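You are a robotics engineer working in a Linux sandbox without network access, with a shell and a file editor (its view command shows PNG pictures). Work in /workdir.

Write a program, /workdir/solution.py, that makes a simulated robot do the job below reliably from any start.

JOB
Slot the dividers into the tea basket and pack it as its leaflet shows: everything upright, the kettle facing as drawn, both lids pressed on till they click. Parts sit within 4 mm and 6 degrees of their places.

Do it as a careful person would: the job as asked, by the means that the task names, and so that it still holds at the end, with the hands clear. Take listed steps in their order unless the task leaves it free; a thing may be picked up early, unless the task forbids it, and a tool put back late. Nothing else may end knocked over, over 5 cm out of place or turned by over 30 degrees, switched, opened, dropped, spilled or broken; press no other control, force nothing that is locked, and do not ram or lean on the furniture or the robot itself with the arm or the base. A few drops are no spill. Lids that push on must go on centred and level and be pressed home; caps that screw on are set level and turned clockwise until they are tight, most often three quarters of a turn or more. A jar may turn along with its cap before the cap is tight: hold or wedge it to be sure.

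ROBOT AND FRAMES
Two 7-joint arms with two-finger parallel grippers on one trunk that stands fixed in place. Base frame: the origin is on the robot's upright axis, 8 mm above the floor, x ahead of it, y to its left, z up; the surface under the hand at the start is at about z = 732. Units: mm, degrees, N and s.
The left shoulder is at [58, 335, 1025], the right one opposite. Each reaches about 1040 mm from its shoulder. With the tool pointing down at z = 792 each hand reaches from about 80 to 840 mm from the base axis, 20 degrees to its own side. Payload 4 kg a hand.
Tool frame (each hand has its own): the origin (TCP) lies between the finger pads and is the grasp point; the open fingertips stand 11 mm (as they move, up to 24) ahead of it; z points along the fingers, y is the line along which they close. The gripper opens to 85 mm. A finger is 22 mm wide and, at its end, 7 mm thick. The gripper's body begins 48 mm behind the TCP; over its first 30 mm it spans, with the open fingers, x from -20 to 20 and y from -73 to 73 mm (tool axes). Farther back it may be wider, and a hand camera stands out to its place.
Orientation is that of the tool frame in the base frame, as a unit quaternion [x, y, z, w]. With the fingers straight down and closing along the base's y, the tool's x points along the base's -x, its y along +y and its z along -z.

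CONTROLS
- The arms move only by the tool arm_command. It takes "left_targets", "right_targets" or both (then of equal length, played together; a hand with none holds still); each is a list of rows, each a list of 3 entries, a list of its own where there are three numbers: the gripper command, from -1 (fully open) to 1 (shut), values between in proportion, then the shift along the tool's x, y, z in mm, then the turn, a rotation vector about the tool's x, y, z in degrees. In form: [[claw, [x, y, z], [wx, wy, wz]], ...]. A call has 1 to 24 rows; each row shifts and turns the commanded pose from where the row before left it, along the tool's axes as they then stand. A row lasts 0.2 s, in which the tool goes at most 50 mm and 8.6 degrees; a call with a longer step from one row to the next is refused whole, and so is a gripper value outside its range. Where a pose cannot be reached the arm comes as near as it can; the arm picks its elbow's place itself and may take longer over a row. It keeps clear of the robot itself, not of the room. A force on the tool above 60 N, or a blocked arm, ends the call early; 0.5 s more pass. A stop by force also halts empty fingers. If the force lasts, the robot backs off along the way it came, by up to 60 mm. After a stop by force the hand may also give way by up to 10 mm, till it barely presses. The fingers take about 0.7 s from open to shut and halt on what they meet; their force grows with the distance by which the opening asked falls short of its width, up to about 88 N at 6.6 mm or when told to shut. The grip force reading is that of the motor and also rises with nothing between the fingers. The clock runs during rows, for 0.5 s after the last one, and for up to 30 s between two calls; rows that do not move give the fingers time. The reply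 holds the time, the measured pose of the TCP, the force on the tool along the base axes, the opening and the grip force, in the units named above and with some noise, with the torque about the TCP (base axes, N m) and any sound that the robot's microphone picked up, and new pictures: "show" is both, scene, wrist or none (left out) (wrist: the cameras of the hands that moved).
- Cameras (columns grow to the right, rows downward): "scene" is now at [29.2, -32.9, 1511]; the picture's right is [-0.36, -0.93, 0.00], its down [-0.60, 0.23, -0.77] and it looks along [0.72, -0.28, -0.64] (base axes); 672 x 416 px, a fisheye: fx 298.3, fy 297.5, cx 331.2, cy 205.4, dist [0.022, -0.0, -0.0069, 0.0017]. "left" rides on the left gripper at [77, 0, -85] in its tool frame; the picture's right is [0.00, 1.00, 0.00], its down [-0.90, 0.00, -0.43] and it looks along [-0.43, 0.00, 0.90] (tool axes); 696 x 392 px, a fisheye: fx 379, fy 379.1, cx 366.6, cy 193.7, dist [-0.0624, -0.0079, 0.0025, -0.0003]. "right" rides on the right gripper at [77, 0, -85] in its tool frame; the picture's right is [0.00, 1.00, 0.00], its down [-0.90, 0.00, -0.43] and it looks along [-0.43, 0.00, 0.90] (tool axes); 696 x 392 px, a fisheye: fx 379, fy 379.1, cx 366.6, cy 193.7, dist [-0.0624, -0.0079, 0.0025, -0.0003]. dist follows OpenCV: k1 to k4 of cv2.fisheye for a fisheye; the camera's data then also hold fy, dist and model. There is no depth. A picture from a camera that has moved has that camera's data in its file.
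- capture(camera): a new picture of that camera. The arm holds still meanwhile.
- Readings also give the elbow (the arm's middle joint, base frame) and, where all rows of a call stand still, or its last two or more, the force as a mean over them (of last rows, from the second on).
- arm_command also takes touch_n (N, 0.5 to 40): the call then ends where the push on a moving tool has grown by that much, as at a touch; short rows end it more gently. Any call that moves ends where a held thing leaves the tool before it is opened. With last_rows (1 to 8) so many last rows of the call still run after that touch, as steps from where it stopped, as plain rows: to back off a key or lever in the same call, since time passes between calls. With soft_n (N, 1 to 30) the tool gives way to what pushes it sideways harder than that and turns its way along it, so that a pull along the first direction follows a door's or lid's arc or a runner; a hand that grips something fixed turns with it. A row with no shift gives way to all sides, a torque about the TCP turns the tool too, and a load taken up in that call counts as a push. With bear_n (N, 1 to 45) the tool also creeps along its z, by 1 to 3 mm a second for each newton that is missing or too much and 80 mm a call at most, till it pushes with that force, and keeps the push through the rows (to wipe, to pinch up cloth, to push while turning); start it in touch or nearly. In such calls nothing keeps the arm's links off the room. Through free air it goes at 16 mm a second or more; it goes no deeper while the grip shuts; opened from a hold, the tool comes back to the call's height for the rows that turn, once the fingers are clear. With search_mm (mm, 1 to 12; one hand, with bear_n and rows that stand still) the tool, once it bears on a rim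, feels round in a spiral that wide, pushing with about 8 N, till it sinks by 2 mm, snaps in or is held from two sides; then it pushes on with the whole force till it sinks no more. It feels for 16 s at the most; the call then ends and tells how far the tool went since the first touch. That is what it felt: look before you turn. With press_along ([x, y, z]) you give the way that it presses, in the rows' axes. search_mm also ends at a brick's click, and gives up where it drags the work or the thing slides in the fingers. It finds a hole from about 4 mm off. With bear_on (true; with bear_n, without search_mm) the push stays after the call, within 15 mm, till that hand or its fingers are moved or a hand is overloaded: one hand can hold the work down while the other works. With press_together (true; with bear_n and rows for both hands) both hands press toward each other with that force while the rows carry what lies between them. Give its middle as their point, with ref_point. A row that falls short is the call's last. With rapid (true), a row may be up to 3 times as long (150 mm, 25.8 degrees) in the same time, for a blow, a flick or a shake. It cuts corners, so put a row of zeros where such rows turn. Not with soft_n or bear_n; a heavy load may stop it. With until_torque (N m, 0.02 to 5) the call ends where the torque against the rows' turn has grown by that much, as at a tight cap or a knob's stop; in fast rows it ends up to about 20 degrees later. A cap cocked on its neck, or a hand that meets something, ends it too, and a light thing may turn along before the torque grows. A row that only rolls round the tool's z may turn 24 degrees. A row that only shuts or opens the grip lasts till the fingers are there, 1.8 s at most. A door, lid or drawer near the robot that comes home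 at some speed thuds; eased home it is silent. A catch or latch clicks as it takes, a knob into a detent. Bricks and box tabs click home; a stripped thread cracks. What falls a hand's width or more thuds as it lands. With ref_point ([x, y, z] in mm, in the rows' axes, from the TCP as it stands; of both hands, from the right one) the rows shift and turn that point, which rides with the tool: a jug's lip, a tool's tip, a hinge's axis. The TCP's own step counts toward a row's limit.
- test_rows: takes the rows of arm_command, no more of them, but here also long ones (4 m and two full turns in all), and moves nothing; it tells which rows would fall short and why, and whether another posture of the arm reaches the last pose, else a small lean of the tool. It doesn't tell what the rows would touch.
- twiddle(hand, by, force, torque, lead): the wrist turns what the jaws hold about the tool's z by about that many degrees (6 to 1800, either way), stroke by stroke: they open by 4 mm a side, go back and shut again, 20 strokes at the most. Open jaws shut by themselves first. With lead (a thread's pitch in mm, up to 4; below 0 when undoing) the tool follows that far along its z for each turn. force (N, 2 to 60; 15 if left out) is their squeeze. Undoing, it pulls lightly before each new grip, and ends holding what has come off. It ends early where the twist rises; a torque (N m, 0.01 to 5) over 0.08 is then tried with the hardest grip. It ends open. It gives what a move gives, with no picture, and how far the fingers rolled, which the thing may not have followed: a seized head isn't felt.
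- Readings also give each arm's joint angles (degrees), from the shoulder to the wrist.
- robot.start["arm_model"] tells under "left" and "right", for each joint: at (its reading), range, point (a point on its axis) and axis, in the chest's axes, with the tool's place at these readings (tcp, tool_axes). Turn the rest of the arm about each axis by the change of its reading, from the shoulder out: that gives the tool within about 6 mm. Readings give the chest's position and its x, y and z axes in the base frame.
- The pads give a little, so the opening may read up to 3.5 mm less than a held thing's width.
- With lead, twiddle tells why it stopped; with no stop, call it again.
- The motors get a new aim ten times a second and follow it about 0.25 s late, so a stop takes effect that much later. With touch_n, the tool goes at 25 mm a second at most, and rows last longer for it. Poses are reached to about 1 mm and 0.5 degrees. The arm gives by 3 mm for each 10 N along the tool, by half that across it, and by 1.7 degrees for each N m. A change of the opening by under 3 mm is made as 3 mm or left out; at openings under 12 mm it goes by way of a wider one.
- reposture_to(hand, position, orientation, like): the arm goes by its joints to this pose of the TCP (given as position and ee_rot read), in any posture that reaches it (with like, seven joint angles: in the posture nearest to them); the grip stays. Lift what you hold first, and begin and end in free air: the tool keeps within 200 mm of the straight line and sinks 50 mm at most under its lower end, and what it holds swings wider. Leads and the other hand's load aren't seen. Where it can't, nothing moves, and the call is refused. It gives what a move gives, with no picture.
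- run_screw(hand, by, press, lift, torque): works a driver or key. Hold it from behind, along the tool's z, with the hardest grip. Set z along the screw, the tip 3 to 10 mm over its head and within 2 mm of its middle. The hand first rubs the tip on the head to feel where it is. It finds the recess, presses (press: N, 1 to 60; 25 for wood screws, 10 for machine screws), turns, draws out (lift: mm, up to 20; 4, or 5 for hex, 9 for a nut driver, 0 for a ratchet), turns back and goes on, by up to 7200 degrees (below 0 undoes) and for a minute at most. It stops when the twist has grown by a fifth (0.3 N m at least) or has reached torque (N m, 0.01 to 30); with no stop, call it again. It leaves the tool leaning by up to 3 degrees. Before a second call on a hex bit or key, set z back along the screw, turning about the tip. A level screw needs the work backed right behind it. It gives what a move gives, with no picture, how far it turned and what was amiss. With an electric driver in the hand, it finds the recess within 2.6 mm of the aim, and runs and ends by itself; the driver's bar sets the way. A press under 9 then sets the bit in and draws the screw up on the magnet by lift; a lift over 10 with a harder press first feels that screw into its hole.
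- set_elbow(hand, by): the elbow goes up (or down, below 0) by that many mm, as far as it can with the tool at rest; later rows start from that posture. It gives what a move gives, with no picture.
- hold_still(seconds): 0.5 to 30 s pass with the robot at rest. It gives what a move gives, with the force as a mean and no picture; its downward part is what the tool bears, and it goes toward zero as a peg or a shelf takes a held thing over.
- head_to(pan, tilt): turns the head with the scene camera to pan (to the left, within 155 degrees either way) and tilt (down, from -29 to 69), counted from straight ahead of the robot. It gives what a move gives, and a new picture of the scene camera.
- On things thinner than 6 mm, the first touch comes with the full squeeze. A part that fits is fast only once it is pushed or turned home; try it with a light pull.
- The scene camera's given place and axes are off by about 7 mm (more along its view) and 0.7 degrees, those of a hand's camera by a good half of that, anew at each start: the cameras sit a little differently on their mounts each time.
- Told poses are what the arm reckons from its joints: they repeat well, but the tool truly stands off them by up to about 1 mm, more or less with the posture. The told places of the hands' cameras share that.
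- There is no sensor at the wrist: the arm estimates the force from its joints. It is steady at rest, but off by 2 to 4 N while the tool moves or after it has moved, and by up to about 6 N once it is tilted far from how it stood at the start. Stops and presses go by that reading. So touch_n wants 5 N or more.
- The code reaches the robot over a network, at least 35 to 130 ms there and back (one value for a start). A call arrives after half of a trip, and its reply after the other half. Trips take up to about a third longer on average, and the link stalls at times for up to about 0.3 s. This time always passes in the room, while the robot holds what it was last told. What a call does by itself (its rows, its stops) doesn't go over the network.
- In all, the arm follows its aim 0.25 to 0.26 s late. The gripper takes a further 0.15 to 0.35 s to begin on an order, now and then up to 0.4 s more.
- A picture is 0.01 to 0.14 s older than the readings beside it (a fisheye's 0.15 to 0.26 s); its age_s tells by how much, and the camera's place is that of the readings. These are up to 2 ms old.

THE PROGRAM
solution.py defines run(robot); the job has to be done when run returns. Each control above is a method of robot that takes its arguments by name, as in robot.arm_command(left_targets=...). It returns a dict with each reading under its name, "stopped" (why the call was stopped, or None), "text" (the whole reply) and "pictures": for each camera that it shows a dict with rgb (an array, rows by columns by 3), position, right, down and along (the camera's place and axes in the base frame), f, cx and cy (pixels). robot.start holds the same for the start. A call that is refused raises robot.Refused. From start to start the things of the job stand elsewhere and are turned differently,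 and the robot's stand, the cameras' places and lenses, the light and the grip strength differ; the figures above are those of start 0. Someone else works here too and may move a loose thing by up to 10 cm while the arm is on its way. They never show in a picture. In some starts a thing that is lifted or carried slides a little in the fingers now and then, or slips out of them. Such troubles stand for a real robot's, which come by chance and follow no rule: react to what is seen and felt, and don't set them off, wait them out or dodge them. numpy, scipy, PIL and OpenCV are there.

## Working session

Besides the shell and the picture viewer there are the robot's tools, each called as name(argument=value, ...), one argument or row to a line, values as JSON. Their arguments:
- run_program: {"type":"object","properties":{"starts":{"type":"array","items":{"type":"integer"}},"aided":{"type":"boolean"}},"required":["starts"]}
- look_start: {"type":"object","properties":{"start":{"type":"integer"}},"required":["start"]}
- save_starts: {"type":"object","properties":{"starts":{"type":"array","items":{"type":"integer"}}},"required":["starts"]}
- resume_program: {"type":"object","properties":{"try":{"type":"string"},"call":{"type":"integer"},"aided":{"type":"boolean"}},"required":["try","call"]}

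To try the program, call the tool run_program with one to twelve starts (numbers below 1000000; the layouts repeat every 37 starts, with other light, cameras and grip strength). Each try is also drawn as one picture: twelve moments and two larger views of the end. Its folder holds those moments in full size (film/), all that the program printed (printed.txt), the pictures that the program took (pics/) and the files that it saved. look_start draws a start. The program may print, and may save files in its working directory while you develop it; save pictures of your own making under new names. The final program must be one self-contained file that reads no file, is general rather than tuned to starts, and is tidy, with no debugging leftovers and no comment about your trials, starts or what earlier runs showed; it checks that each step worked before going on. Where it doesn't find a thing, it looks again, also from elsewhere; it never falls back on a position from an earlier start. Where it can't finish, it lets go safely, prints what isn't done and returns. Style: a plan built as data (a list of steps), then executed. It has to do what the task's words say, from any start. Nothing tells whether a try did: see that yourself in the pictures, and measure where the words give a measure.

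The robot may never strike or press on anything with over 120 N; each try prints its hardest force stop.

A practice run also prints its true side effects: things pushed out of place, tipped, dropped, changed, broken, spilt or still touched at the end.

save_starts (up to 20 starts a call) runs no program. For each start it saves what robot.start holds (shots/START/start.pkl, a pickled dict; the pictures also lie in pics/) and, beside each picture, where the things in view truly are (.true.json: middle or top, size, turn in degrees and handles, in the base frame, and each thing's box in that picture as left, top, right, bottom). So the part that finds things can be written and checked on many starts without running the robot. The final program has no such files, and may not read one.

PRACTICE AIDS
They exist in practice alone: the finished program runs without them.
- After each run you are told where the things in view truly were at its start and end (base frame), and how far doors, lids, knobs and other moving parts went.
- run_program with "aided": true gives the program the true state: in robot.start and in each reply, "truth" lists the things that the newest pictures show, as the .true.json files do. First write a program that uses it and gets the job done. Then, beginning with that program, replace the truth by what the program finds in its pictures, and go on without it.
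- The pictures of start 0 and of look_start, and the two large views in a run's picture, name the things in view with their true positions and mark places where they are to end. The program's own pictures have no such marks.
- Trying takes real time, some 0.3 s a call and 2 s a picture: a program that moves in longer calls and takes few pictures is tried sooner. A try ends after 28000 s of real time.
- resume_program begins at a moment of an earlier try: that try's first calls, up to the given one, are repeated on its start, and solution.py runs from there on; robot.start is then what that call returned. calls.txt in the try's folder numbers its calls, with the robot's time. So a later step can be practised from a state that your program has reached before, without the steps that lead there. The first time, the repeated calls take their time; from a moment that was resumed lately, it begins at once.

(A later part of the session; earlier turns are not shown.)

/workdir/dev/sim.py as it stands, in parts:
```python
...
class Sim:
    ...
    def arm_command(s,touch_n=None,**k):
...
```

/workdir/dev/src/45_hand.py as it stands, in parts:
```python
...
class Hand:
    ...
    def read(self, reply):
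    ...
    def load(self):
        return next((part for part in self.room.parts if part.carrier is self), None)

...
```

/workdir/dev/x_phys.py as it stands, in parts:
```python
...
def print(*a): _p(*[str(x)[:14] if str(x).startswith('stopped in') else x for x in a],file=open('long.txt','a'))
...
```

run_program(
  starts=[49,57,69,40,46,54,58,61,67,68],
  aided=true,
)

```text
start 49: the program ran to its end; ended at 795 s after 539 calls; force stops 0; side effects: none; picture: runs/023_start49/film.png
truly, at the start (base frame, mm): purple tea basket middle [513.0, 12.0, 787.0], turned -85.0 degrees; short yellow divider middle [444.0, 436.0, 787.0], turned 5.0 degrees; notched blue divider middle [446.0, 402.0, 787.0], turned 5.0 degrees; short yellow divider middle [449.0, 368.0, 787.0], turned 5.0 degrees; plain white divider middle [452.0, 334.0, 787.0], turned 5.0 degrees; small travel kettle middle [517.0, 256.0, 819.0], turned -85.0 degrees; small tea glass middle [612.0, -247.0, 801.0], turned -120.0 degrees; small fluted cup middle [515.0, -252.0, 792.0], turned -156.0 degrees; small tea glass middle [616.0, -326.0, 801.0], turned 95.0 degrees; small fluted cup middle [546.0, -349.0, 792.0], turned 8.0 degrees; square sugar tub middle [320.0, -316.0, 783.0], turned 4.0 degrees; blue tissue pack middle [368.0, 108.0, 799.0], turned -71.0 degrees; black kettle lid middle [381.0, 246.0, 775.0], turned -167.0 degrees; pink tub lid middle [321.0, -109.0, 763.0], turned 160.0 degrees; wooden packing board middle [477.0, 24.0, 754.0], turned -85.0 degrees; divider stand middle [448.0, 385.0, 768.0], turned -85.0 degrees
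truly, at the end (base frame, mm): purple tea basket middle [514.0, 15.0, 787.0], turned -85.0 degrees; short yellow divider middle [552.0, -51.0, 785.0], turned 95.0 degrees; notched blue divider middle [520.0, -53.0, 785.0], turned 5.0 degrees; short yellow divider middle [487.0, -56.0, 785.0], turned 94.0 degrees; plain white divider middle [513.0, 19.0, 785.0], turned 5.0 degrees; small travel kettle middle [517.0, 256.0, 819.0], turned -85.0 degrees; small tea glass middle [612.0, -247.0, 801.0], turned -120.0 degrees; small fluted cup middle [523.0, -89.0, 796.0], turned 159.0 degrees; small tea glass middle [616.0, -326.0, 801.0], turned 95.0 degrees; small fluted cup middle [518.0, -17.0, 796.0], turned 8.0 degrees; square sugar tub middle [451.0, -23.0, 793.0], turned 5.0 degrees; blue tissue pack middle [368.0, 108.0, 799.0], turned -71.0 degrees; black kettle lid middle [381.0, 246.0, 775.0], turned -167.0 degrees; pink tub lid middle [321.0, -109.0, 763.0], turned 160.0 degrees; divider stand middle [448.0, 386.0, 768.0], turned -85.0 degrees; chrome thumb nut middle [524.0, 591.0, 758.0], turned 92.0 degrees
Stopped: there is no way to move the pink lid.
Not done: pink lid, tissue pack, glass, glass, kettle, kettle lid.
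calls 539 t1174 c88 everywhere; c406 there is no way to move the pink lid; c422 there is no way to move the pink lid; c436 there is no way to move the pink lid; c450 there is no way to move the pink lid; c464 there is no way to move the pink lid 11

start 57: the program ran to its end; ended at 746 s after 603 calls; force stops 0; side effects: none; picture: runs/023_start57/film.png
truly, at the start (base frame, mm): purple tea basket middle [497.0, 11.0, 786.0], turned -93.0 degrees; short yellow divider middle [485.0, 440.0, 786.0], turned -3.0 degrees; notched blue divider middle [484.0, 406.0, 786.0], turned -3.0 degrees; short yellow divider middle [482.0, 372.0, 786.0], turned -3.0 degrees; plain white divider middle [480.0, 338.0, 786.0], turned -3.0 degrees; small travel kettle middle [535.0, 252.0, 818.0], turned -93.0 degrees; small tea glass middle [586.0, -241.0, 800.0], turned 105.0 degrees; small fluted cup middle [460.0, -228.0, 791.0], turned 87.0 degrees; small tea glass middle [554.0, -338.0, 800.0], turned 87.0 degrees; small fluted cup middle [457.0, -302.0, 791.0], turned 177.0 degrees; square sugar tub middle [451.0, -431.0, 778.0], turned 49.0 degrees; blue tissue pack middle [361.0, -250.0, 798.0], turned 85.0 degrees; black kettle lid middle [334.0, 152.0, 774.0], turned -13.0 degrees; pink tub lid middle [286.0, -376.0, 762.0], turned -123.0 degrees; tea basket leaflet middle [795.0, -214.0, 881.0], turned -97.0 degrees; wooden packing board middle [463.0, 27.0, 753.0], turned -93.0 degrees
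truly, at the end (base frame, mm): purple tea basket middle [498.0, 11.0, 786.0], turned -93.0 degrees; short yellow divider middle [527.0, -59.0, 784.0], turned 87.0 degrees; notched blue divider middle [494.0, -58.0, 784.0], turned -3.0 degrees; short yellow divider middle [462.0, -56.0, 784.0], turned 87.0 degrees; plain white divider middle [498.0, 15.0, 784.0], turned -3.0 degrees; small travel kettle middle [501.0, 82.0, 822.0], turned -92.0 degrees; small tea glass middle [562.0, -24.0, 804.0], turned 103.0 degrees; small fluted cup middle [496.0, -21.0, 795.0], turned 85.0 degrees; small tea glass middle [559.0, -97.0, 804.0], turned 86.0 degrees; small fluted cup middle [493.0, -94.0, 795.0], turned 145.0 degrees; square sugar tub middle [431.0, -18.0, 792.0], turned 87.0 degrees; blue tissue pack middle [427.0, -91.0, 802.0], turned 87.0 degrees; black kettle lid middle [517.0, 82.0, 891.0], turned -11.0 degrees; pink tub lid middle [431.0, -18.0, 821.0], turned -93.0 degrees; divider stand middle [483.0, 389.0, 767.0], turned -93.0 degrees; chrome thumb nut middle [557.0, 540.0, 757.0], turned 87.0 degrees
The basket is packed.
calls 603 t1150 c458 the glass is not where it was 1

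start 69: the program ran to its end; ended at 989 s after 794 calls; force stops 0; side effects: none; picture: runs/023_start69/film.png
truly, at the start (base frame, mm): purple tea basket middle [566.0, -45.0, 770.0], turned -102.0 degrees; short yellow divider middle [622.0, 381.0, 770.0], turned -12.0 degrees; notched blue divider middle [615.0, 348.0, 770.0], turned -12.0 degrees; short yellow divider middle [608.0, 314.0, 770.0], turned -12.0 degrees; plain white divider middle [600.0, 281.0, 770.0], turned -12.0 degrees; small travel kettle middle [641.0, 188.0, 803.0], turned -102.0 degrees; small tea glass middle [633.0, -287.0, 784.0], turned -78.0 degrees; small fluted cup middle [476.0, -331.0, 775.0], turned -9.0 degrees; small tea glass middle [577.0, -371.0, 784.0], turned 108.0 degrees; small fluted cup middle [433.0, -536.0, 758.0], turned 170.0 degrees; square sugar tub middle [362.0, -77.0, 772.0], turned 35.0 degrees; blue tissue pack middle [424.0, 17.0, 782.0], turned 28.0 degrees; black kettle lid middle [426.0, 143.0, 758.0], turned -100.0 degrees; pink tub lid middle [325.0, -176.0, 745.0], turned -37.0 degrees; tea basket leaflet middle [870.0, -205.0, 865.0], turned -96.0 degrees; wooden packing board middle [535.0, -23.0, 737.0], turned -102.0 degrees
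truly, at the end (base frame, mm): purple tea basket middle [566.0, -44.0, 770.0], turned -102.0 degrees; short yellow divider middle [520.0, -105.0, 768.0], turned -102.0 degrees; notched blue divider middle [552.0, -111.0, 768.0], turned 168.0 degrees; short yellow divider middle [584.0, -118.0, 768.0], turned 78.0 degrees; plain white divider middle [567.0, -40.0, 768.0], turned -12.0 degrees; small travel kettle middle [580.0, 29.0, 807.0], turned -101.0 degrees; small tea glass middle [625.0, -90.0, 788.0], turned -81.0 degrees; small fluted cup middle [559.0, -74.0, 779.0], turned -9.0 degrees; small tea glass middle [608.0, -160.0, 788.0], turned 108.0 degrees; small fluted cup middle [545.0, -147.0, 779.0], turned -117.0 degrees; square sugar tub middle [496.0, -61.0, 776.0], turned -12.0 degrees; blue tissue pack middle [480.0, -133.0, 786.0], turned 78.0 degrees; black kettle lid middle [595.0, 26.0, 875.0], turned -97.0 degrees; pink tub lid middle [496.0, -61.0, 805.0], turned -101.0 degrees; divider stand middle [611.0, 331.0, 751.0], turned -102.0 degrees
The basket is packed.
calls 794 t1546 c197 the yellow divider did not come up; c292 the cup is not where it was; c643 the glass did not come up 3

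start 40: the program ran to its end; ended at 998 s after 781 calls; force stops 0; side effects: tea tissues broken; picture: runs/023_start40/film.png
truly, at the start (base frame, mm): purple tea basket middle [597.0, -20.0, 781.0], turned -99.0 degrees; short yellow divider middle [622.0, 421.0, 781.0], turned -11.0 degrees; notched blue divider middle [616.0, 388.0, 781.0], turned -11.0 degrees; short yellow divider middle [609.0, 354.0, 781.0], turned -11.0 degrees; plain white divider middle [602.0, 321.0, 781.0], turned -11.0 degrees; small travel kettle middle [644.0, 228.0, 814.0], turned -101.0 degrees; small tea glass middle [609.0, -266.0, 795.0], turned -44.0 degrees; small fluted cup middle [516.0, -293.0, 786.0], turned -114.0 degrees; small tea glass middle [662.0, -370.0, 780.0], turned 126.0 degrees; small fluted cup middle [460.0, -404.0, 786.0], turned -112.0 degrees; square sugar tub middle [363.0, -255.0, 783.0], turned 50.0 degrees; blue tissue pack middle [306.0, -82.0, 757.0], turned -100.0 degrees; black kettle lid middle [404.0, 45.0, 769.0], turned 19.0 degrees; pink tub lid middle [309.0, -335.0, 758.0], turned -150.0 degrees; wooden packing board middle [541.0, 16.0, 748.0], turned -101.0 degrees; divider stand middle [612.0, 371.0, 762.0], turned -101.0 degrees
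truly, at the end (base frame, mm): purple tea basket middle [600.0, -18.0, 781.0], turned -99.0 degrees; short yellow divider middle [622.0, -91.0, 779.0], turned 82.0 degrees; notched blue divider middle [590.0, -86.0, 779.0], turned 171.0 degrees; short yellow divider middle [558.0, -81.0, 779.0], turned 81.0 degrees; plain white divider middle [601.0, -14.0, 779.0], turned -9.0 degrees; small travel kettle middle [611.0, 54.0, 818.0], turned -98.0 degrees; small tea glass middle [661.0, -59.0, 799.0], turned -37.0 degrees; small fluted cup middle [595.0, -50.0, 790.0], turned -80.0 degrees; small tea glass middle [650.0, -133.0, 799.0], turned 105.0 degrees; small fluted cup middle [586.0, -122.0, 790.0], turned -109.0 degrees; square sugar tub middle [530.0, -40.0, 787.0], turned 81.0 degrees; blue tissue pack middle [521.0, -114.0, 797.0], turned -98.0 degrees; black kettle lid middle [626.0, 52.0, 886.0], turned 21.0 degrees; pink tub lid middle [530.0, -40.0, 816.0], turned 172.0 degrees; divider stand middle [614.0, 379.0, 762.0], turned -100.0 degrees
The basket is packed.
calls 781 t1559 c347 the sugar tub is not between the fingers 1

start 46: the program ran to its end; ended at 743 s after 603 calls; force stops 0; side effects: none; picture: runs/023_start46/film.png
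truly, at the start (base frame, mm): purple tea basket middle [574.0, -15.0, 787.0], turned -81.0 degrees; short yellow divider middle [473.0, 402.0, 786.0], turned 9.0 degrees; notched blue divider middle [479.0, 368.0, 786.0], turned 9.0 degrees; short yellow divider middle [484.0, 335.0, 786.0], turned 9.0 degrees; plain white divider middle [489.0, 301.0, 786.0], turned 9.0 degrees; small travel kettle middle [560.0, 228.0, 819.0], turned -81.0 degrees; small tea glass middle [686.0, -241.0, 801.0], turned 99.0 degrees; small fluted cup middle [587.0, -256.0, 791.0], turned 99.0 degrees; small tea glass middle [694.0, -398.0, 801.0], turned -75.0 degrees; small fluted cup middle [691.0, -320.0, 791.0], turned 25.0 degrees; square sugar tub middle [383.0, -168.0, 784.0], turned -135.0 degrees; blue tissue pack middle [549.0, -373.0, 798.0], turned 36.0 degrees; black kettle lid middle [348.0, 203.0, 774.0], turned 103.0 degrees; pink tub lid middle [445.0, -410.0, 765.0], turned 135.0 degrees; wooden packing board middle [538.0, -6.0, 753.0], turned -81.0 degrees; divider stand middle [481.0, 352.0, 767.0], turned -81.0 degrees
truly, at the end (base frame, mm): purple tea basket middle [574.0, -13.0, 787.0], turned -81.0 degrees; short yellow divider middle [618.0, -76.0, 784.0], turned 99.0 degrees; notched blue divider middle [585.0, -81.0, 784.0], turned -171.0 degrees; short yellow divider middle [552.0, -86.0, 784.0], turned 99.0 degrees; plain white divider middle [573.0, -9.0, 784.0], turned 9.0 degrees; small travel kettle middle [562.0, 59.0, 823.0], turned -79.0 degrees; small tea glass middle [645.0, -33.0, 805.0], turned 98.0 degrees; small fluted cup middle [591.0, -116.0, 795.0], turned 54.0 degrees; small tea glass middle [655.0, -106.0, 805.0], turned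 -73.0 degrees; small fluted cup middle [578.0, -45.0, 795.0], turned 26.0 degrees; square sugar tub middle [515.0, -55.0, 792.0], turned -171.0 degrees; blue tissue pack middle [526.0, -128.0, 802.0], turned 99.0 degrees; black kettle lid middle [577.0, 62.0, 892.0], turned 104.0 degrees; pink tub lid middle [515.0, -55.0, 821.0], turned 100.0 degrees; divider stand middle [481.0, 354.0, 767.0], turned -81.0 degrees; chrome thumb nut middle [542.0, 500.0, 757.0], turned 97.0 degrees
The basket is packed.
calls 603 t1141  0

start 54: the program ran to its end; ended at 945 s after 560 calls; force stops 0; side effects: none; picture: runs/023_start54/film.png
truly, at the start (base frame, mm): purple tea basket middle [548.0, 73.0, 784.0], turned -80.0 degrees; short yellow divider middle [439.0, 489.0, 784.0], turned 10.0 degrees; notched blue divider middle [445.0, 455.0, 784.0], turned 10.0 degrees; short yellow divider middle [451.0, 422.0, 784.0], turned 10.0 degrees; plain white divider middle [457.0, 388.0, 784.0], turned 10.0 degrees; small travel kettle middle [530.0, 317.0, 816.0], turned -80.0 degrees; small tea glass middle [694.0, -126.0, 798.0], turned 75.0 degrees; small fluted cup middle [565.0, -167.0, 789.0], turned 100.0 degrees; small tea glass middle [670.0, -236.0, 798.0], turned -36.0 degrees; small fluted cup middle [623.0, -420.0, 772.0], turned -172.0 degrees; square sugar tub middle [428.0, -115.0, 786.0], turned 24.0 degrees; blue tissue pack middle [547.0, -261.0, 796.0], turned -60.0 degrees; black kettle lid middle [320.0, 262.0, 772.0], turned 25.0 degrees; pink tub lid middle [415.0, -329.0, 760.0], turned 75.0 degrees; wooden packing board middle [511.0, 82.0, 751.0], turned -80.0 degrees; divider stand middle [448.0, 438.0, 765.0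], turned -80.0 degrees
truly, at the end (base frame, mm): purple tea basket middle [548.0, 73.0, 784.0], turned -80.0 degrees; short yellow divider middle [439.0, 489.0, 784.0], turned 10.0 degrees; notched blue divider middle [445.0, 455.0, 784.0], turned 10.0 degrees; short yellow divider middle [451.0, 424.0, 784.0], turned 10.0 degrees; plain white divider middle [448.0, 404.0, 785.0], turned 10.0 degrees; small travel kettle middle [530.0, 317.0, 816.0], turned -80.0 degrees; small tea glass middle [694.0, -126.0, 798.0], turned 75.0 degrees; small fluted cup middle [565.0, -167.0, 789.0], turned 100.0 degrees; small tea glass middle [670.0, -236.0, 798.0], turned -36.0 degrees; small fluted cup middle [623.0, -420.0, 772.0], turned -172.0 degrees; square sugar tub middle [428.0, -115.0, 786.0], turned 24.0 degrees; blue tissue pack middle [547.0, -261.0, 796.0], turned -60.0 degrees; black kettle lid middle [320.0, 262.0, 772.0], turned 25.0 degrees; pink tub lid middle [415.0, -329.0, 760.0], turned 75.0 degrees; divider stand middle [448.0, 439.0, 765.0], turned -80.0 degrees; chrome thumb nut middle [493.0, 594.0, 755.0], turned 99.0 degrees
Stopped: the white divider is not to be found.
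Not done: white divider, blue divider, yellow divider, yellow divider, cup, cup, sugar tub, pink lid, tissue pack, glass, glass, kettle, kettle lid.
calls 560 t1180 c103 the white divider did not come up; c130 everywhere; c170 the white divider is not to be found; c174 everywhere; c215 the white divider is not to be found; c219 everywhere 19

start 58: the program ran to its end; ended at 881 s after 708 calls; force stops 0; side effects: none; picture: runs/023_start58/film.png
truly, at the start (base frame, mm): purple tea basket middle [487.0, 111.0, 773.0], turned -84.0 degrees; short yellow divider middle [410.0, 533.0, 773.0], turned 6.0 degrees; notched blue divider middle [413.0, 500.0, 773.0], turned 6.0 degrees; short yellow divider middle [416.0, 466.0, 773.0], turned 6.0 degrees; plain white divider middle [420.0, 432.0, 773.0], turned 6.0 degrees; small travel kettle middle [487.0, 355.0, 805.0], turned -84.0 degrees; small tea glass middle [566.0, -131.0, 787.0], turned 122.0 degrees; small fluted cup middle [575.0, -373.0, 762.0], turned -178.0 degrees; small tea glass middle [596.0, -225.0, 787.0], turned 96.0 degrees; small fluted cup middle [497.0, -235.0, 778.0], turned 96.0 degrees; square sugar tub middle [321.0, -170.0, 775.0], turned -132.0 degrees; blue tissue pack middle [320.0, -9.0, 785.0], turned -73.0 degrees; black kettle lid middle [298.0, 270.0, 761.0], turned 95.0 degrees; pink tub lid middle [417.0, -235.0, 751.0], turned -12.0 degrees; divider stand middle [415.0, 483.0, 754.0], turned -84.0 degrees; chrome thumb nut middle [508.0, 640.0, 744.0], turned 93.0 degrees
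truly, at the end (base frame, mm): purple tea basket middle [487.0, 115.0, 773.0], turned -84.0 degrees; short yellow divider middle [527.0, 50.0, 771.0], turned -84.0 degrees; notched blue divider middle [494.0, 46.0, 771.0], turned 6.0 degrees; short yellow divider middle [462.0, 43.0, 771.0], turned -84.0 degrees; plain white divider middle [486.0, 118.0, 771.0], turned 6.0 degrees; small travel kettle middle [480.0, 187.0, 809.0], turned -83.0 degrees; small tea glass middle [563.0, 17.0, 791.0], turned 123.0 degrees; small fluted cup middle [499.0, 11.0, 782.0], turned 175.0 degrees; small tea glass middle [557.0, 91.0, 791.0], turned 96.0 degrees; small fluted cup middle [490.0, 83.0, 782.0], turned 96.0 degrees; square sugar tub middle [426.0, 77.0, 779.0], turned -174.0 degrees; blue tissue pack middle [434.0, 4.0, 789.0], turned -84.0 degrees; black kettle lid middle [495.0, 189.0, 878.0], turned 96.0 degrees; pink tub lid middle [426.0, 77.0, 808.0], turned 6.0 degrees; divider stand middle [415.0, 483.0, 754.0], turned -84.0 degrees
The basket is packed.
calls 708 t1371  0

start 61: the program ran to its end; ended at 710 s after 554 calls; force stops 0; side effects: none; picture: runs/023_start61/film.png
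truly, at the start (base frame, mm): purple tea basket middle [686.0, -23.0, 787.0], turned -86.0 degrees; short yellow divider middle [619.0, 401.0, 787.0], turned 4.0 degrees; notched blue divider middle [621.0, 367.0, 787.0], turned 4.0 degrees; short yellow divider middle [624.0, 333.0, 787.0], turned 4.0 degrees; plain white divider middle [626.0, 299.0, 787.0], turned 4.0 degrees; small travel kettle middle [692.0, 221.0, 819.0], turned -86.0 degrees; small tea glass middle [819.0, -254.0, 801.0], turned -29.0 degrees; small fluted cup middle [718.0, -263.0, 792.0], turned 139.0 degrees; small tea glass middle [798.0, -352.0, 801.0], turned -59.0 degrees; small fluted cup middle [691.0, -356.0, 792.0], turned 175.0 degrees; square sugar tub middle [730.0, -474.0, 779.0], turned 9.0 degrees; blue tissue pack middle [522.0, 28.0, 799.0], turned 45.0 degrees; black kettle lid middle [494.0, 222.0, 775.0], turned 102.0 degrees; pink tub lid middle [555.0, -350.0, 765.0], turned -65.0 degrees; divider stand middle [622.0, 350.0, 768.0], turned -86.0 degrees; wooden packing board middle [650.0, -11.0, 754.0], turned -86.0 degrees
truly, at the end (base frame, mm): purple tea basket middle [686.0, -21.0, 787.0], turned -86.0 degrees; short yellow divider middle [723.0, -87.0, 785.0], turned -86.0 degrees; notched blue divider middle [691.0, -90.0, 785.0], turned 4.0 degrees; short yellow divider middle [658.0, -92.0, 785.0], turned 94.0 degrees; plain white divider middle [685.0, -16.0, 785.0], turned 4.0 degrees; small travel kettle middle [679.0, 51.0, 823.0], turned -85.0 degrees; small tea glass middle [758.0, -121.0, 805.0], turned 0.0 degrees; small fluted cup middle [693.0, -124.0, 796.0], turned -178.0 degrees; small tea glass middle [753.0, -48.0, 805.0], turned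 -60.0 degrees; small fluted cup middle [689.0, -52.0, 796.0], turned 173.0 degrees; square sugar tub middle [623.0, -56.0, 793.0], turned 4.0 degrees; blue tissue pack middle [628.0, -130.0, 803.0], turned 94.0 degrees; black kettle lid middle [695.0, 52.0, 892.0], turned 177.0 degrees; pink tub lid middle [623.0, -56.0, 822.0], turned -86.0 degrees; divider stand middle [622.0, 350.0, 768.0], turned -86.0 degrees
The basket is packed.
calls 554 t1109  0

start 67: the program ran to its end; ended at 1188 s after 893 calls; force stops 0; side effects: none; picture: runs/023_start67/film.png
truly, at the start (base frame, mm): purple tea basket middle [505.0, -7.0, 780.0], turned -84.0 degrees; short yellow divider middle [424.0, 415.0, 779.0], turned 6.0 degrees; notched blue divider middle [428.0, 381.0, 779.0], turned 6.0 degrees; short yellow divider middle [431.0, 347.0, 779.0], turned 6.0 degrees; plain white divider middle [435.0, 313.0, 779.0], turned 6.0 degrees; small travel kettle middle [503.0, 237.0, 812.0], turned -84.0 degrees; small tea glass middle [619.0, -213.0, 794.0], turned 81.0 degrees; small fluted cup middle [513.0, -234.0, 785.0], turned 44.0 degrees; small tea glass middle [590.0, -494.0, 766.0], turned 7.0 degrees; small fluted cup middle [579.0, -334.0, 785.0], turned -63.0 degrees; square sugar tub middle [286.0, -218.0, 765.0], turned 66.0 degrees; blue tissue pack middle [350.0, -327.0, 791.0], turned -52.0 degrees; black kettle lid middle [352.0, -131.0, 767.0], turned 37.0 degrees; pink tub lid middle [373.0, -405.0, 758.0], turned 87.0 degrees; wooden packing board middle [468.0, 4.0, 746.0], turned -84.0 degrees; divider stand middle [430.0, 364.0, 760.0], turned -84.0 degrees
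truly, at the end (base frame, mm): purple tea basket middle [505.0, -4.0, 780.0], turned -83.0 degrees; short yellow divider middle [546.0, -69.0, 777.0], turned 96.0 degrees; notched blue divider middle [514.0, -72.0, 777.0], turned 7.0 degrees; short yellow divider middle [481.0, -76.0, 777.0], turned 96.0 degrees; plain white divider middle [505.0, 0.0, 777.0], turned 7.0 degrees; small travel kettle middle [497.0, 68.0, 816.0], turned -84.0 degrees; small tea glass middle [576.0, -29.0, 798.0], turned 81.0 degrees; small fluted cup middle [517.0, -108.0, 789.0], turned 43.0 degrees; small tea glass middle [583.0, -99.0, 798.0], turned -41.0 degrees; small fluted cup middle [510.0, -36.0, 789.0], turned -61.0 degrees; square sugar tub middle [445.0, -44.0, 785.0], turned -172.0 degrees; blue tissue pack middle [452.0, -116.0, 795.0], turned -84.0 degrees; black kettle lid middle [513.0, 70.0, 885.0], turned 36.0 degrees; pink tub lid middle [445.0, -44.0, 814.0], turned 8.0 degrees; divider stand middle [430.0, 364.0, 760.0], turned -84.0 degrees; chrome thumb nut middle [514.0, 534.0, 750.0], turned 93.0 degrees
The basket is packed.
calls 893 t1747 c395 something is in the way at the sugar tub; c424 something is in the way at the sugar tub; c454 something is in the way at the sugar tub; c487 something is in the way at the sugar tub 4

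start 68: the program ran to its end; ended at 1165 s after 860 calls; force stops 0; side effects: tea tissues broken; picture: runs/023_start68/film.png
truly, at the start (base frame, mm): purple tea basket middle [672.0, 33.0, 782.0], turned -77.0 degrees; short yellow divider middle [521.0, 429.0, 782.0], turned 13.0 degrees; notched blue divider middle [528.0, 396.0, 782.0], turned 13.0 degrees; short yellow divider middle [536.0, 363.0, 782.0], turned 13.0 degrees; plain white divider middle [543.0, 330.0, 782.0], turned 13.0 degrees; small travel kettle middle [620.0, 262.0, 814.0], turned -77.0 degrees; small tea glass middle [799.0, -164.0, 796.0], turned -106.0 degrees; small fluted cup middle [820.0, -275.0, 787.0], turned -120.0 degrees; small tea glass middle [847.0, -448.0, 768.0], turned 12.0 degrees; small fluted cup middle [727.0, -469.0, 771.0], turned 6.0 degrees; square sugar tub middle [482.0, -258.0, 774.0], turned -59.0 degrees; blue tissue pack middle [654.0, -264.0, 794.0], turned -37.0 degrees; black kettle lid middle [429.0, 189.0, 770.0], turned -126.0 degrees; pink tub lid middle [566.0, -429.0, 757.0], turned 20.0 degrees; wooden packing board middle [613.0, 27.0, 749.0], turned -77.0 degrees; divider stand middle [532.0, 380.0, 763.0], turned -77.0 degrees
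truly, at the end (base frame, mm): purple tea basket middle [672.0, 38.0, 782.0], turned -76.0 degrees; short yellow divider middle [720.0, -20.0, 780.0], turned 104.0 degrees; notched blue divider middle [688.0, -28.0, 780.0], turned -166.0 degrees; short yellow divider middle [657.0, -37.0, 780.0], turned 104.0 degrees; plain white divider middle [671.0, 43.0, 780.0], turned 14.0 degrees; small travel kettle middle [653.0, 109.0, 818.0], turned -76.0 degrees; small tea glass middle [744.0, 23.0, 800.0], turned -103.0 degrees; small fluted cup middle [680.0, 8.0, 791.0], turned -118.0 degrees; small tea glass middle [761.0, -47.0, 800.0], turned 24.0 degrees; small fluted cup middle [698.0, -64.0, 791.0], turned 11.0 degrees; square sugar tub middle [616.0, -8.0, 788.0], turned -76.0 degrees; blue tissue pack middle [637.0, -78.0, 798.0], turned -76.0 degrees; black kettle lid middle [668.0, 113.0, 887.0], turned -125.0 degrees; pink tub lid middle [616.0, -8.0, 817.0], turned 105.0 degrees; divider stand middle [532.0, 380.0, 763.0], turned -77.0 degrees
The basket is packed.
calls 860 t1763 c513 the fingers missed the tissue pack; c567 the fingers missed the tissue pack 2
```

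```bash
cd /workdir/runs; for s in 40 68; do echo == $s; awk '/STEP tissue/{p=1} /STEP glass/{p=0} p' 023_start$s/long.txt | grep -v "refit\|seek" | cut -c1-190; done
cat > ../dev/tg.py <<'E'
"""tg.py RUN: gripper sequence while closing on tissue"""
import pickle,sys,re,glob,os,numpy as np
for d in sorted(glob.glob('/workdir/runs/%s*'%sys.argv[1])):
    M=pickle.load(open(d+'/mot.pkl','rb'))[1]; L=open(d+'/long.txt').read().split('\n'); on=False
    for k,l in enumerate(L):
        if 'STEP' in l: on='tissue' in l
        if on and ' pick ' in l:
            c=int(l.split()[0][1:]); h=l.split()[2]; e=next(int(x.split()[0][1:]) for x in L[k+1:] if 'gap' in x or 'TROUBLE' in x)
            out=[]
            for n,nm,a,r,st,t in M:
                if c<n<=e and h+'_targets' in a and len(a[h+'_targets'])==2 and not np.any(a[h+'_targets'][0][1]): out.append('%.1f:%.1f/%.1f'%(42.5*(1-a[h+'_targets'][0][0]),r[h+'_finger_gap'],r[h+'_finger_force']))
            print(d[-7:],h[0],*out)
E
python ../dev/tg.py 023
```

```text
== 40
c441 STEP tissue pack t1078
c441  pick right cost 4.0 (345.5 -88.0 757.9 y-100.1 t90.0) tool (304.4 -80.6 773.4 y169.9 t168.0) -> (378.0 -197.1 783.4 y-56.3 t168.0)
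c465    gap 51.6 grip 4
c474    load 78 m0.23 gap 51.6 grip 4
c479    slide stop [-0.2 -0.3  1.3] [0. 0. 2.]
c481    down board [-0.1 -0.2 -0.2] F [0. 0. 2.]
c486 STEP tissue pack t1136
c486  pick right cost 6.9 (354.4 -161.8 767.9 y33.7 t90.0) tool (383.0 -204.8 780.5 y-56.3 t135.0) -> (457.9 -300.7 805.6 y-101.3 t135.0)
c508    ! stopped in row 2 (right hand): the held thing left the tool; the commanded pose is now the measured one crack
c527    gap 48.4 grip 3
c535    load 84 m0.64 gap 48.4 grip 2 SLID [-4.6 -0.2  5.1] [-0.1 -1.1  0.1]
c540    down board [ 0.4  0.4 -1.1] F [-1. -0. -1.]
c545 STEP tissue pack t1216
c545  pick right cost 2.3 (455.7 -312.1 754.0 y-14.3 t0.0) tool (455.7 -312.1 833.9 y-14.3 t180.0) -> (519.8 -111.7 837.9 y-98.5 t180.0)
c563    gap 27.6 grip 4
c570    load 90 m0.34 gap 27.6 grip 4
c578    down basket [ 0.7 -0.4  0.4] F [-1. -2.  2.]
== 68
c473 STEP tissue pack t1187
c473  pick right cost 1.9 (654.0 -263.9 754.2 y-37.6 t0.0) tool (654.0 -263.9 834.1 y-37.6 t180.0) -> (633.8 -78.9 838.1 y-76.0 t180.0)
c495    ! stopped in row 2 (right hand): the held thing left the tool; the commanded pose is now the measured one crack
c513 TROUBLE pick the fingers missed the tissue pack
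c513 RECOVER
c529 STEP tissue pack t1245
c529  pick right cost 2.1 (651.7 -266.7 754.2 y-36.5 t0.0) tool (651.7 -266.7 834.1 y143.5 t180.0) -> (633.1 -79.4 838.1 y104.0 t180.0)
c567 TROUBLE pick the fingers missed the tissue pack
c567 RECOVER
c582 STEP tissue pack t1315
c582  pick right cost 3.7 (651.7 -266.8 754.2 y-36.1 t0.0) tool (651.7 -266.8 835.0 y53.9 t180.0) -> (633.2 -79.2 839.0 y14.0 t180.0)
c604    gap 51.2 grip 4
c611    load 95 m0.34 gap 51.2 grip 4
c619    down basket [1.1 0.7 0.8] F [-1.  1.  3.]
start40 r 51.5:52.0/2.2 51.0:51.6/3.2 50.5:51.6/3.6
start40 r 51.5:51.6/2.0 51.0:52.0/1.2 50.5:50.8/0.1 50.0:49.6/0.1 49.5:49.6/0.1 49.0:48.8/0.1 48.5:48.8/0.1 48.0:48.8/0.0 47.5:48.4/2.8
start40 r 27.5:28.0/2.5 27.0:27.6/3.7
start46 r 27.5:28.1/1.8 27.0:27.5/3.1 26.5:27.5/3.2 26.0:27.5/5.0
start57 r 27.5:28.0/1.8 27.0:27.6/5.0
start58 l 27.5:28.1/2.6 27.0:27.7/4.5
start61 r 27.5:28.1/2.6 27.0:28.1/5.7
start67 r 27.5:27.9/1.9 27.0:27.9/3.0 26.5:27.9/3.8
start68 r 27.5:28.0/2.3 27.0:28.0/1.2 26.5:26.5/0.0 26.0:25.6/0.0 25.5:25.6/0.0 25.0:24.4/0.0 24.5:24.8/0.0 24.0:23.7/0.0 23.5:23.7/0.0
start68 p
start68 r 27.5:27.2/0.0 27.0:27.2/0.1 26.5:26.5/0.1 26.0:26.5/0.1 25.5:25.2/0.1 25.0:25.2/0.0 24.5:24.4/0.1 24.0:24.4/0.1 23.5:23.7/0.1
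start68 p
start68 r 51.5:51.7/1.3 51.0:51.7/1.4 50.5:51.7/2.8 50.0:51.2/4.6
start69 r 27.5:28.1/1.4 27.0:28.1/2.8 26.5:27.7/3.6
```

```bash
cd /workdir/runs; python - <<'E'
import pickle,numpy as np
for s,a0,a1,h in ((68,486,498,'right'),(40,500,511,'right'),(46,0,0,'right')):
    M=pickle.load(open('023_start%d/mot.pkl'%s,'rb'))[1]
    if not a0:
        a0=[int(l.split()[0][1:]) for l in open('023_start%d/long.txt'%s) if 'STEP tissue' in l][0]+8; a1=a0+20
    for n,nm,a,r,st,t in M:
        if a0<=n<=a1 and h+'_targets' in a:
            R=a[h+'_targets']; print(s,n,t,len(R),'ask %.1f'%(42.5*(1-R[0][0])),r[h+'_finger_gap'],r[h+'_finger_force'],r[h+'_wrist_force'],r[h+'_position'],(st or '')[:30])
E
grep -l crack 0*/long.txt 0*/printed.txt; cat ../dev/x_grip.py | head -50; grep -h -i "tiss" ../shots/0/pics/000_scene.true.json | head -c 0; python - <<'E'
import json
d=json.load(open('/workdir/shots/0/pics/000_scene.true.json')); d=d if isinstance(d,list) else d.get('things',d)
print([t for t in d if 'tiss' in t['name']])
E
```

```text
68 486 699.9 1 ask 48.0 48.4 0.1 [-1.1, 0.8, 0.6] [654.3, -263.1, 833.7] 
68 488 701.4 1 ask 27.5 28.0 2.3 [-0.1, 0.8, 0.3] [653.3, -263.0, 833.8] 
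68 489 702.5 2 ask 27.5 28.0 2.3 [-0.1, 0.7, 0.2] [653.3, -263.0, 833.8] 
68 490 703.7 1 ask 33.0 33.6 0.0 [0.0, 0.6, 0.2] [653.3, -263.0, 833.8] 
68 491 704.7 1 ask 27.0 28.0 1.5 [-0.1, 0.6, 0.1] [653.3, -263.0, 833.8] 
68 492 705.7 2 ask 27.0 28.0 1.2 [0.1, 0.7, 0.1] [653.3, -263.0, 833.8] 
68 493 706.9 1 ask 33.0 32.8 0.0 [0.0, 0.7, 0.3] [653.3, -263.0, 833.8] 
68 494 708.1 1 ask 26.5 24.4 29.4 [-0.1, 0.8, 0.3] [653.4, -263.0, 834.0] 
68 495 708.9 2 ask 26.5 26.5 0.0 [-0.2, 0.6, 0.2] [653.4, -263.0, 834.1] stopped in row 2 (right hand):
68 496 710.1 1 ask 33.0 32.3 0.0 [-0.2, 0.8, 0.2] [653.4, -263.0, 834.2] 
68 497 711.1 1 ask 26.0 25.6 0.1 [0.0, 0.7, 0.3] [653.4, -263.0, 834.2] 
68 498 712.1 2 ask 26.0 25.6 0.0 [0.1, 0.5, 0.3] [653.4, -263.0, 834.2] 
40 501 678.5 1 ask 51.5 51.6 1.8 [0.4, -0.7, 0.4] [383.2, -205.3, 780.5] 
40 502 679.5 2 ask 51.5 51.6 2.0 [0.3, -0.7, 0.4] [383.2, -205.3, 780.5] 
40 503 680.6 1 ask 57.0 57.6 0.0 [0.3, -0.6, 0.3] [383.2, -205.3, 780.5] 
40 504 681.8 1 ask 51.0 52.0 1.2 [0.4, -0.7, 0.2] [383.2, -205.3, 780.4] 
40 505 682.7 2 ask 51.0 52.0 1.2 [0.5, -0.9, 0.4] [383.2, -205.3, 780.4] 
40 506 683.9 1 ask 57.0 56.8 0.0 [0.4, -0.8, 0.3] [383.2, -205.3, 780.5] 
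40 507 685.0 1 ask 50.5 48.8 38.4 [0.2, -1.5, 1.9] [383.3, -205.5, 780.9] 
40 508 685.9 2 ask 50.5 50.8 0.1 [0.5, -0.5, -0.2] [383.3, -205.5, 780.2] stopped in row 2 (right hand):
40 509 687.1 1 ask 57.0 57.6 0.0 [0.3, -0.7, -0.2] [383.2, -205.4, 780.3] 
40 510 688.0 1 ask 50.0 49.6 0.1 [0.3, -0.5, -0.2] [383.2, -205.4, 780.3] 
40 511 689.0 2 ask 50.0 49.6 0.1 [0.3, -0.6, -0.2] [383.2, -205.4, 780.3] 
46 408 522.0 1 ask 48.0 48.4 0.0 [-0.3, -0.4, -1.6] [548.3, -372.4, 898.3] 
46 409 522.7 1 ask 48.0 48.4 0.1 [-0.4, -0.8, -1.9] [549.0, -372.1, 899.2] 
46 410 523.5 1 ask 48.0 48.4 0.2 [0.1, 1.3, -1.0] [549.0, -371.8, 898.7] 
46 411 527.3 16 ask 48.0 48.4 0.0 [-2.0, 0.5, -2.7] [549.1, -372.0, 837.5] 
46 412 528.0 1 ask 48.0 48.4 0.0 [-1.6, -0.5, -1.9] [547.8, -373.0, 838.1] 
46 413 528.8 1 ask 48.0 48.4 0.1 [-2.6, -0.6, -1.6] [549.4, -372.1, 839.6] 
46 414 529.5 1 ask 48.0 48.4 0.1 [-2.7, -0.7, -1.6] [549.0, -372.0, 839.3] 
46 416 530.8 1 ask 27.5 28.1 1.4 [-2.7, -0.6, -1.6] [549.1, -372.0, 839.3] 
46 417 531.8 2 ask 27.5 28.1 1.8 [-2.6, -0.7, -1.6] [549.1, -372.0, 839.3] 
46 418 532.7 1 ask 33.0 32.8 0.1 [-2.7, -0.7, -1.6] [549.0, -372.0, 839.3] 
46 419 533.7 1 ask 27.0 27.5 3.0 [-2.7, -0.6, -1.6] [549.0, -372.0, 839.3] 
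46 420 534.6 2 ask 27.0 27.5 3.1 [-2.7, -0.5, -1.6] [549.0, -372.0, 839.3] 
46 421 535.8 1 ask 33.0 33.6 0.2 [-2.7, -0.7, -1.6] [549.0, -372.0, 839.3] 
46 422 537.0 1 ask 26.5 27.5 4.5 [-2.7, -0.6, -1.6] [549.0, -372.0, 839.4] 
46 423 537.9 2 ask 26.5 27.5 3.2 [-2.7, -0.7, -1.6] [549.0, -372.0, 839.4] 
46 424 539.1 1 ask 33.0 33.6 0.0 [-2.8, -0.7, -1.7] [549.0, -372.0, 839.4] 
46 425 541.0 1 ask 26.0 27.5 5.4 [-2.7, -0.7, -1.7] [549.0, -371.9, 839.4] 
46 426 541.9 2 ask 26.0 27.5 5.0 [-2.7, -0.7, -1.6] [549.0, -371.9, 839.4] 
46 427 543.3 4 ask 26.0 27.5 5.4 [-2.0, -1.2, -0.7] [548.9, -371.8, 900.0] 
46 428 546.2 11 ask 26.0 27.5 5.4 [-2.0, 0.3, -2.3] [526.6, -127.8, 912.3] 
018_start0/long.txt
023_start40/long.txt
023_start68/long.txt
019_start0/printed.txt


def run(robot):
    def g(w,n=2):
        c=1-w/42.5; r=robot.arm_command(right_targets=[[c,[0,0,0],[0,0,0]]]); a=(r['right_finger_gap'],r['right_finger_force'],r.get('heard'))
        if n: r=robot.arm_command(right_targets=[[c,[0,0,0],[0,0,0]]]*n)
        return '%s>%s/%s,%s/%s%s'%(w,*a[:2],r['right_finger_gap'],r['right_finger_force'],a[2] or r.get('heard') or '')
    print(*[g(w) for w in (44,40,44,40.5,44,41,36,35,34,33,32,36)])
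    for w in (30,29,28.5,28,28,27.5,27.5,27,27,26.5,26.5,26,26,25.5,25.5,25,24.5):
        g(36,0); print(g(w),end=' ')
[{'name': 'blue tissue pack', 'centre': [434.0, -132.0, 777.0], 'size': [52.0, 28.0, 80.0], 'yaw': -21.0, 'tilt': 14, 'foot_top_z': [731.0, 823.0], 'box': [308, 303, 322, 330]}]
```

```bash
cd /workdir/dev; cat ../runs/019_start0/printed.txt; cat > ../solution.py <<'E'
def run(robot):
    def g(w,n=0):
        c=1-w/42.5; r=robot.arm_command(right_targets=[[c,[0,0,0],[0,0,0]]]*(1+n))
        return '%s/%s%s'%(r['right_finger_gap'],r['right_finger_force'],r.get('heard') or '')
    for w in (29,28.5,28,27.7,27.5,27.2,27,26.7,26.5,26):
        o=[]
        for i in range(14 if w<28.2 else 8):
            g(34); o.append(g(w,1))
            if 'crack' in o[-1]: break
        print(w,*o)
        if 'crack' in o[-1]: break
E
```

```text
44>44.0/0.0,44.0/0.2 40>40.0/0.1,40.0/0.1 44>44.0/0.4,44.0/0.1 40.5>40.0/0.4,40.0/0.1 44>44.0/0.0,44.0/0.1 41>41.1/0.0,41.1/0.0 36>35.9/0.4,35.9/0.1 35>35.9/0.1,35.9/0.1 34>33.3/0.1,32.9/0.1 33>33.3/0.4,33.3/0.1 32>33.3/0.0,33.3/0.8 36>35.9/0.0,35.9/0.4
30>30.0/0.1,30.0/0.0 29>29.2/0.0,28.9/0.3 28.5>29.2/0.1,28.9/0.2 28>28.1/0.6,28.1/0.1 28>28.1/0.5,28.1/0.0 27.5>28.1/0.0,28.1/0.0 27.5>28.1/0.2,28.1/0.0 27>27.8/3.1,27.8/3.1 27>27.8/1.6,27.8/2.1 26.5>27.8/4.6,27.8/4.7 26.5>27.4/6.7,27.4/6.8 26>27.4/7.4,27.4/7.4 26>26.6/7.3,26.6/6.9 25.5>26.6/7.1,26.6/7.1 25.5>26.6/7.7,26.6/7.5 25>23.7/25.3,25.2/0.0crack 24.5>24.1/0.5,24.1/0.1 
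```

resume_program(
  try="023_start68",
  call=487,
)

```text
start 68: the program ran to its end; ended at 974 s after 214 calls; force stops 0; side effects: tea tissues broken; picture: runs/024_start68/film.png
truly, at the start (base frame, mm): purple tea basket middle [672.0, 33.0, 782.0], turned -77.0 degrees; short yellow divider middle [521.0, 429.0, 782.0], turned 13.0 degrees; notched blue divider middle [528.0, 396.0, 782.0], turned 13.0 degrees; short yellow divider middle [536.0, 363.0, 782.0], turned 13.0 degrees; plain white divider middle [543.0, 330.0, 782.0], turned 13.0 degrees; small travel kettle middle [620.0, 262.0, 814.0], turned -77.0 degrees; small tea glass middle [799.0, -164.0, 796.0], turned -106.0 degrees; small fluted cup middle [820.0, -275.0, 787.0], turned -120.0 degrees; small tea glass middle [847.0, -448.0, 768.0], turned 12.0 degrees; small fluted cup middle [727.0, -469.0, 771.0], turned 6.0 degrees; square sugar tub middle [482.0, -258.0, 774.0], turned -59.0 degrees; blue tissue pack middle [654.0, -264.0, 794.0], turned -37.0 degrees; black kettle lid middle [429.0, 189.0, 770.0], turned -126.0 degrees; pink tub lid middle [566.0, -429.0, 757.0], turned 20.0 degrees; wooden packing board middle [613.0, 27.0, 749.0], turned -77.0 degrees; divider stand middle [532.0, 380.0, 763.0], turned -77.0 degrees
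truly, at the end (base frame, mm): purple tea basket middle [672.0, 38.0, 782.0], turned -76.0 degrees; short yellow divider middle [720.0, -20.0, 780.0], turned 104.0 degrees; notched blue divider middle [688.0, -28.0, 780.0], turned -166.0 degrees; short yellow divider middle [657.0, -37.0, 780.0], turned 104.0 degrees; plain white divider middle [671.0, 43.0, 780.0], turned 14.0 degrees; small travel kettle middle [620.0, 262.0, 814.0], turned -77.0 degrees; small tea glass middle [799.0, -164.0, 796.0], turned -106.0 degrees; small fluted cup middle [680.0, 8.0, 791.0], turned -118.0 degrees; small tea glass middle [847.0, -448.0, 768.0], turned 12.0 degrees; small fluted cup middle [698.0, -64.0, 791.0], turned 11.0 degrees; square sugar tub middle [616.0, -8.0, 788.0], turned -76.0 degrees; blue tissue pack middle [654.0, -264.0, 794.0], turned -37.0 degrees; black kettle lid middle [429.0, 189.0, 770.0], turned -126.0 degrees; pink tub lid middle [616.0, -8.0, 817.0], turned 105.0 degrees; wooden packing board middle [613.0, 27.0, 749.0], turned -77.0 degrees; divider stand middle [532.0, 380.0, 763.0], turned -77.0 degrees
29 29.3/0.1 29.3/0.0 29.3/0.0 29.3/0.0 29.3/0.1 29.3/0.0 29.3/0.1 29.3/0.1
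28.5 28.4/0.0 28.4/0.1 28.4/0.1 28.4/0.0 28.4/0.0 28.4/0.0 28.4/0.0 28.4/0.0
28 28.4/0.2 28.4/0.0 28.4/0.2 28.4/0.0 28.4/0.0 28.4/0.0 28.4/0.1 28.4/0.1 28.4/0.1 28.4/0.0 28.4/0.1 28.4/0.1 28.4/0.1 28.4/0.1
27.7 27.6/1.4 28.0/0.8 28.0/0.3 28.0/0.2 28.0/0.3 28.0/0.1 28.0/0.2 28.0/0.0 28.0/0.2 28.0/0.2 28.0/0.2 28.0/0.0 28.0/0.1 28.0/0.0
27.5 28.0/0.0 28.0/0.1 28.0/0.2 28.0/0.0 28.0/0.0 28.0/0.0 27.6/2.3 28.0/1.3 28.0/1.3 28.0/0.0 28.0/0.4 28.0/0.1 28.0/0.0 28.0/0.2
27.2 27.6/2.7 27.6/1.7 28.0/0.6 27.6/3.5 27.6/1.8 28.0/0.3 27.6/3.9 27.6/1.7 28.0/0.8 27.6/4.0 27.6/2.0 28.0/1.2 27.6/4.0 27.6/2.2
27 27.6/3.9 27.6/2.1 28.0/1.5 27.6/4.3 27.6/2.3 27.6/4.1 27.6/1.8 28.0/1.1 27.6/3.7 27.6/2.0 27.6/4.1 27.6/2.3 27.6/4.3 27.6/1.5
26.7 27.6/5.0 27.6/5.8 27.6/2.3 27.6/4.6 27.6/2.6 27.6/4.6 27.6/5.9 27.6/3.5 27.6/5.0 27.6/1.9 27.6/4.4 27.6/5.7 27.6/3.0 27.6/4.9
26.5 27.6/5.8 27.6/6.0 27.6/2.4 27.6/4.6 27.6/6.5 27.6/6.3 26.7/0.4crack
```

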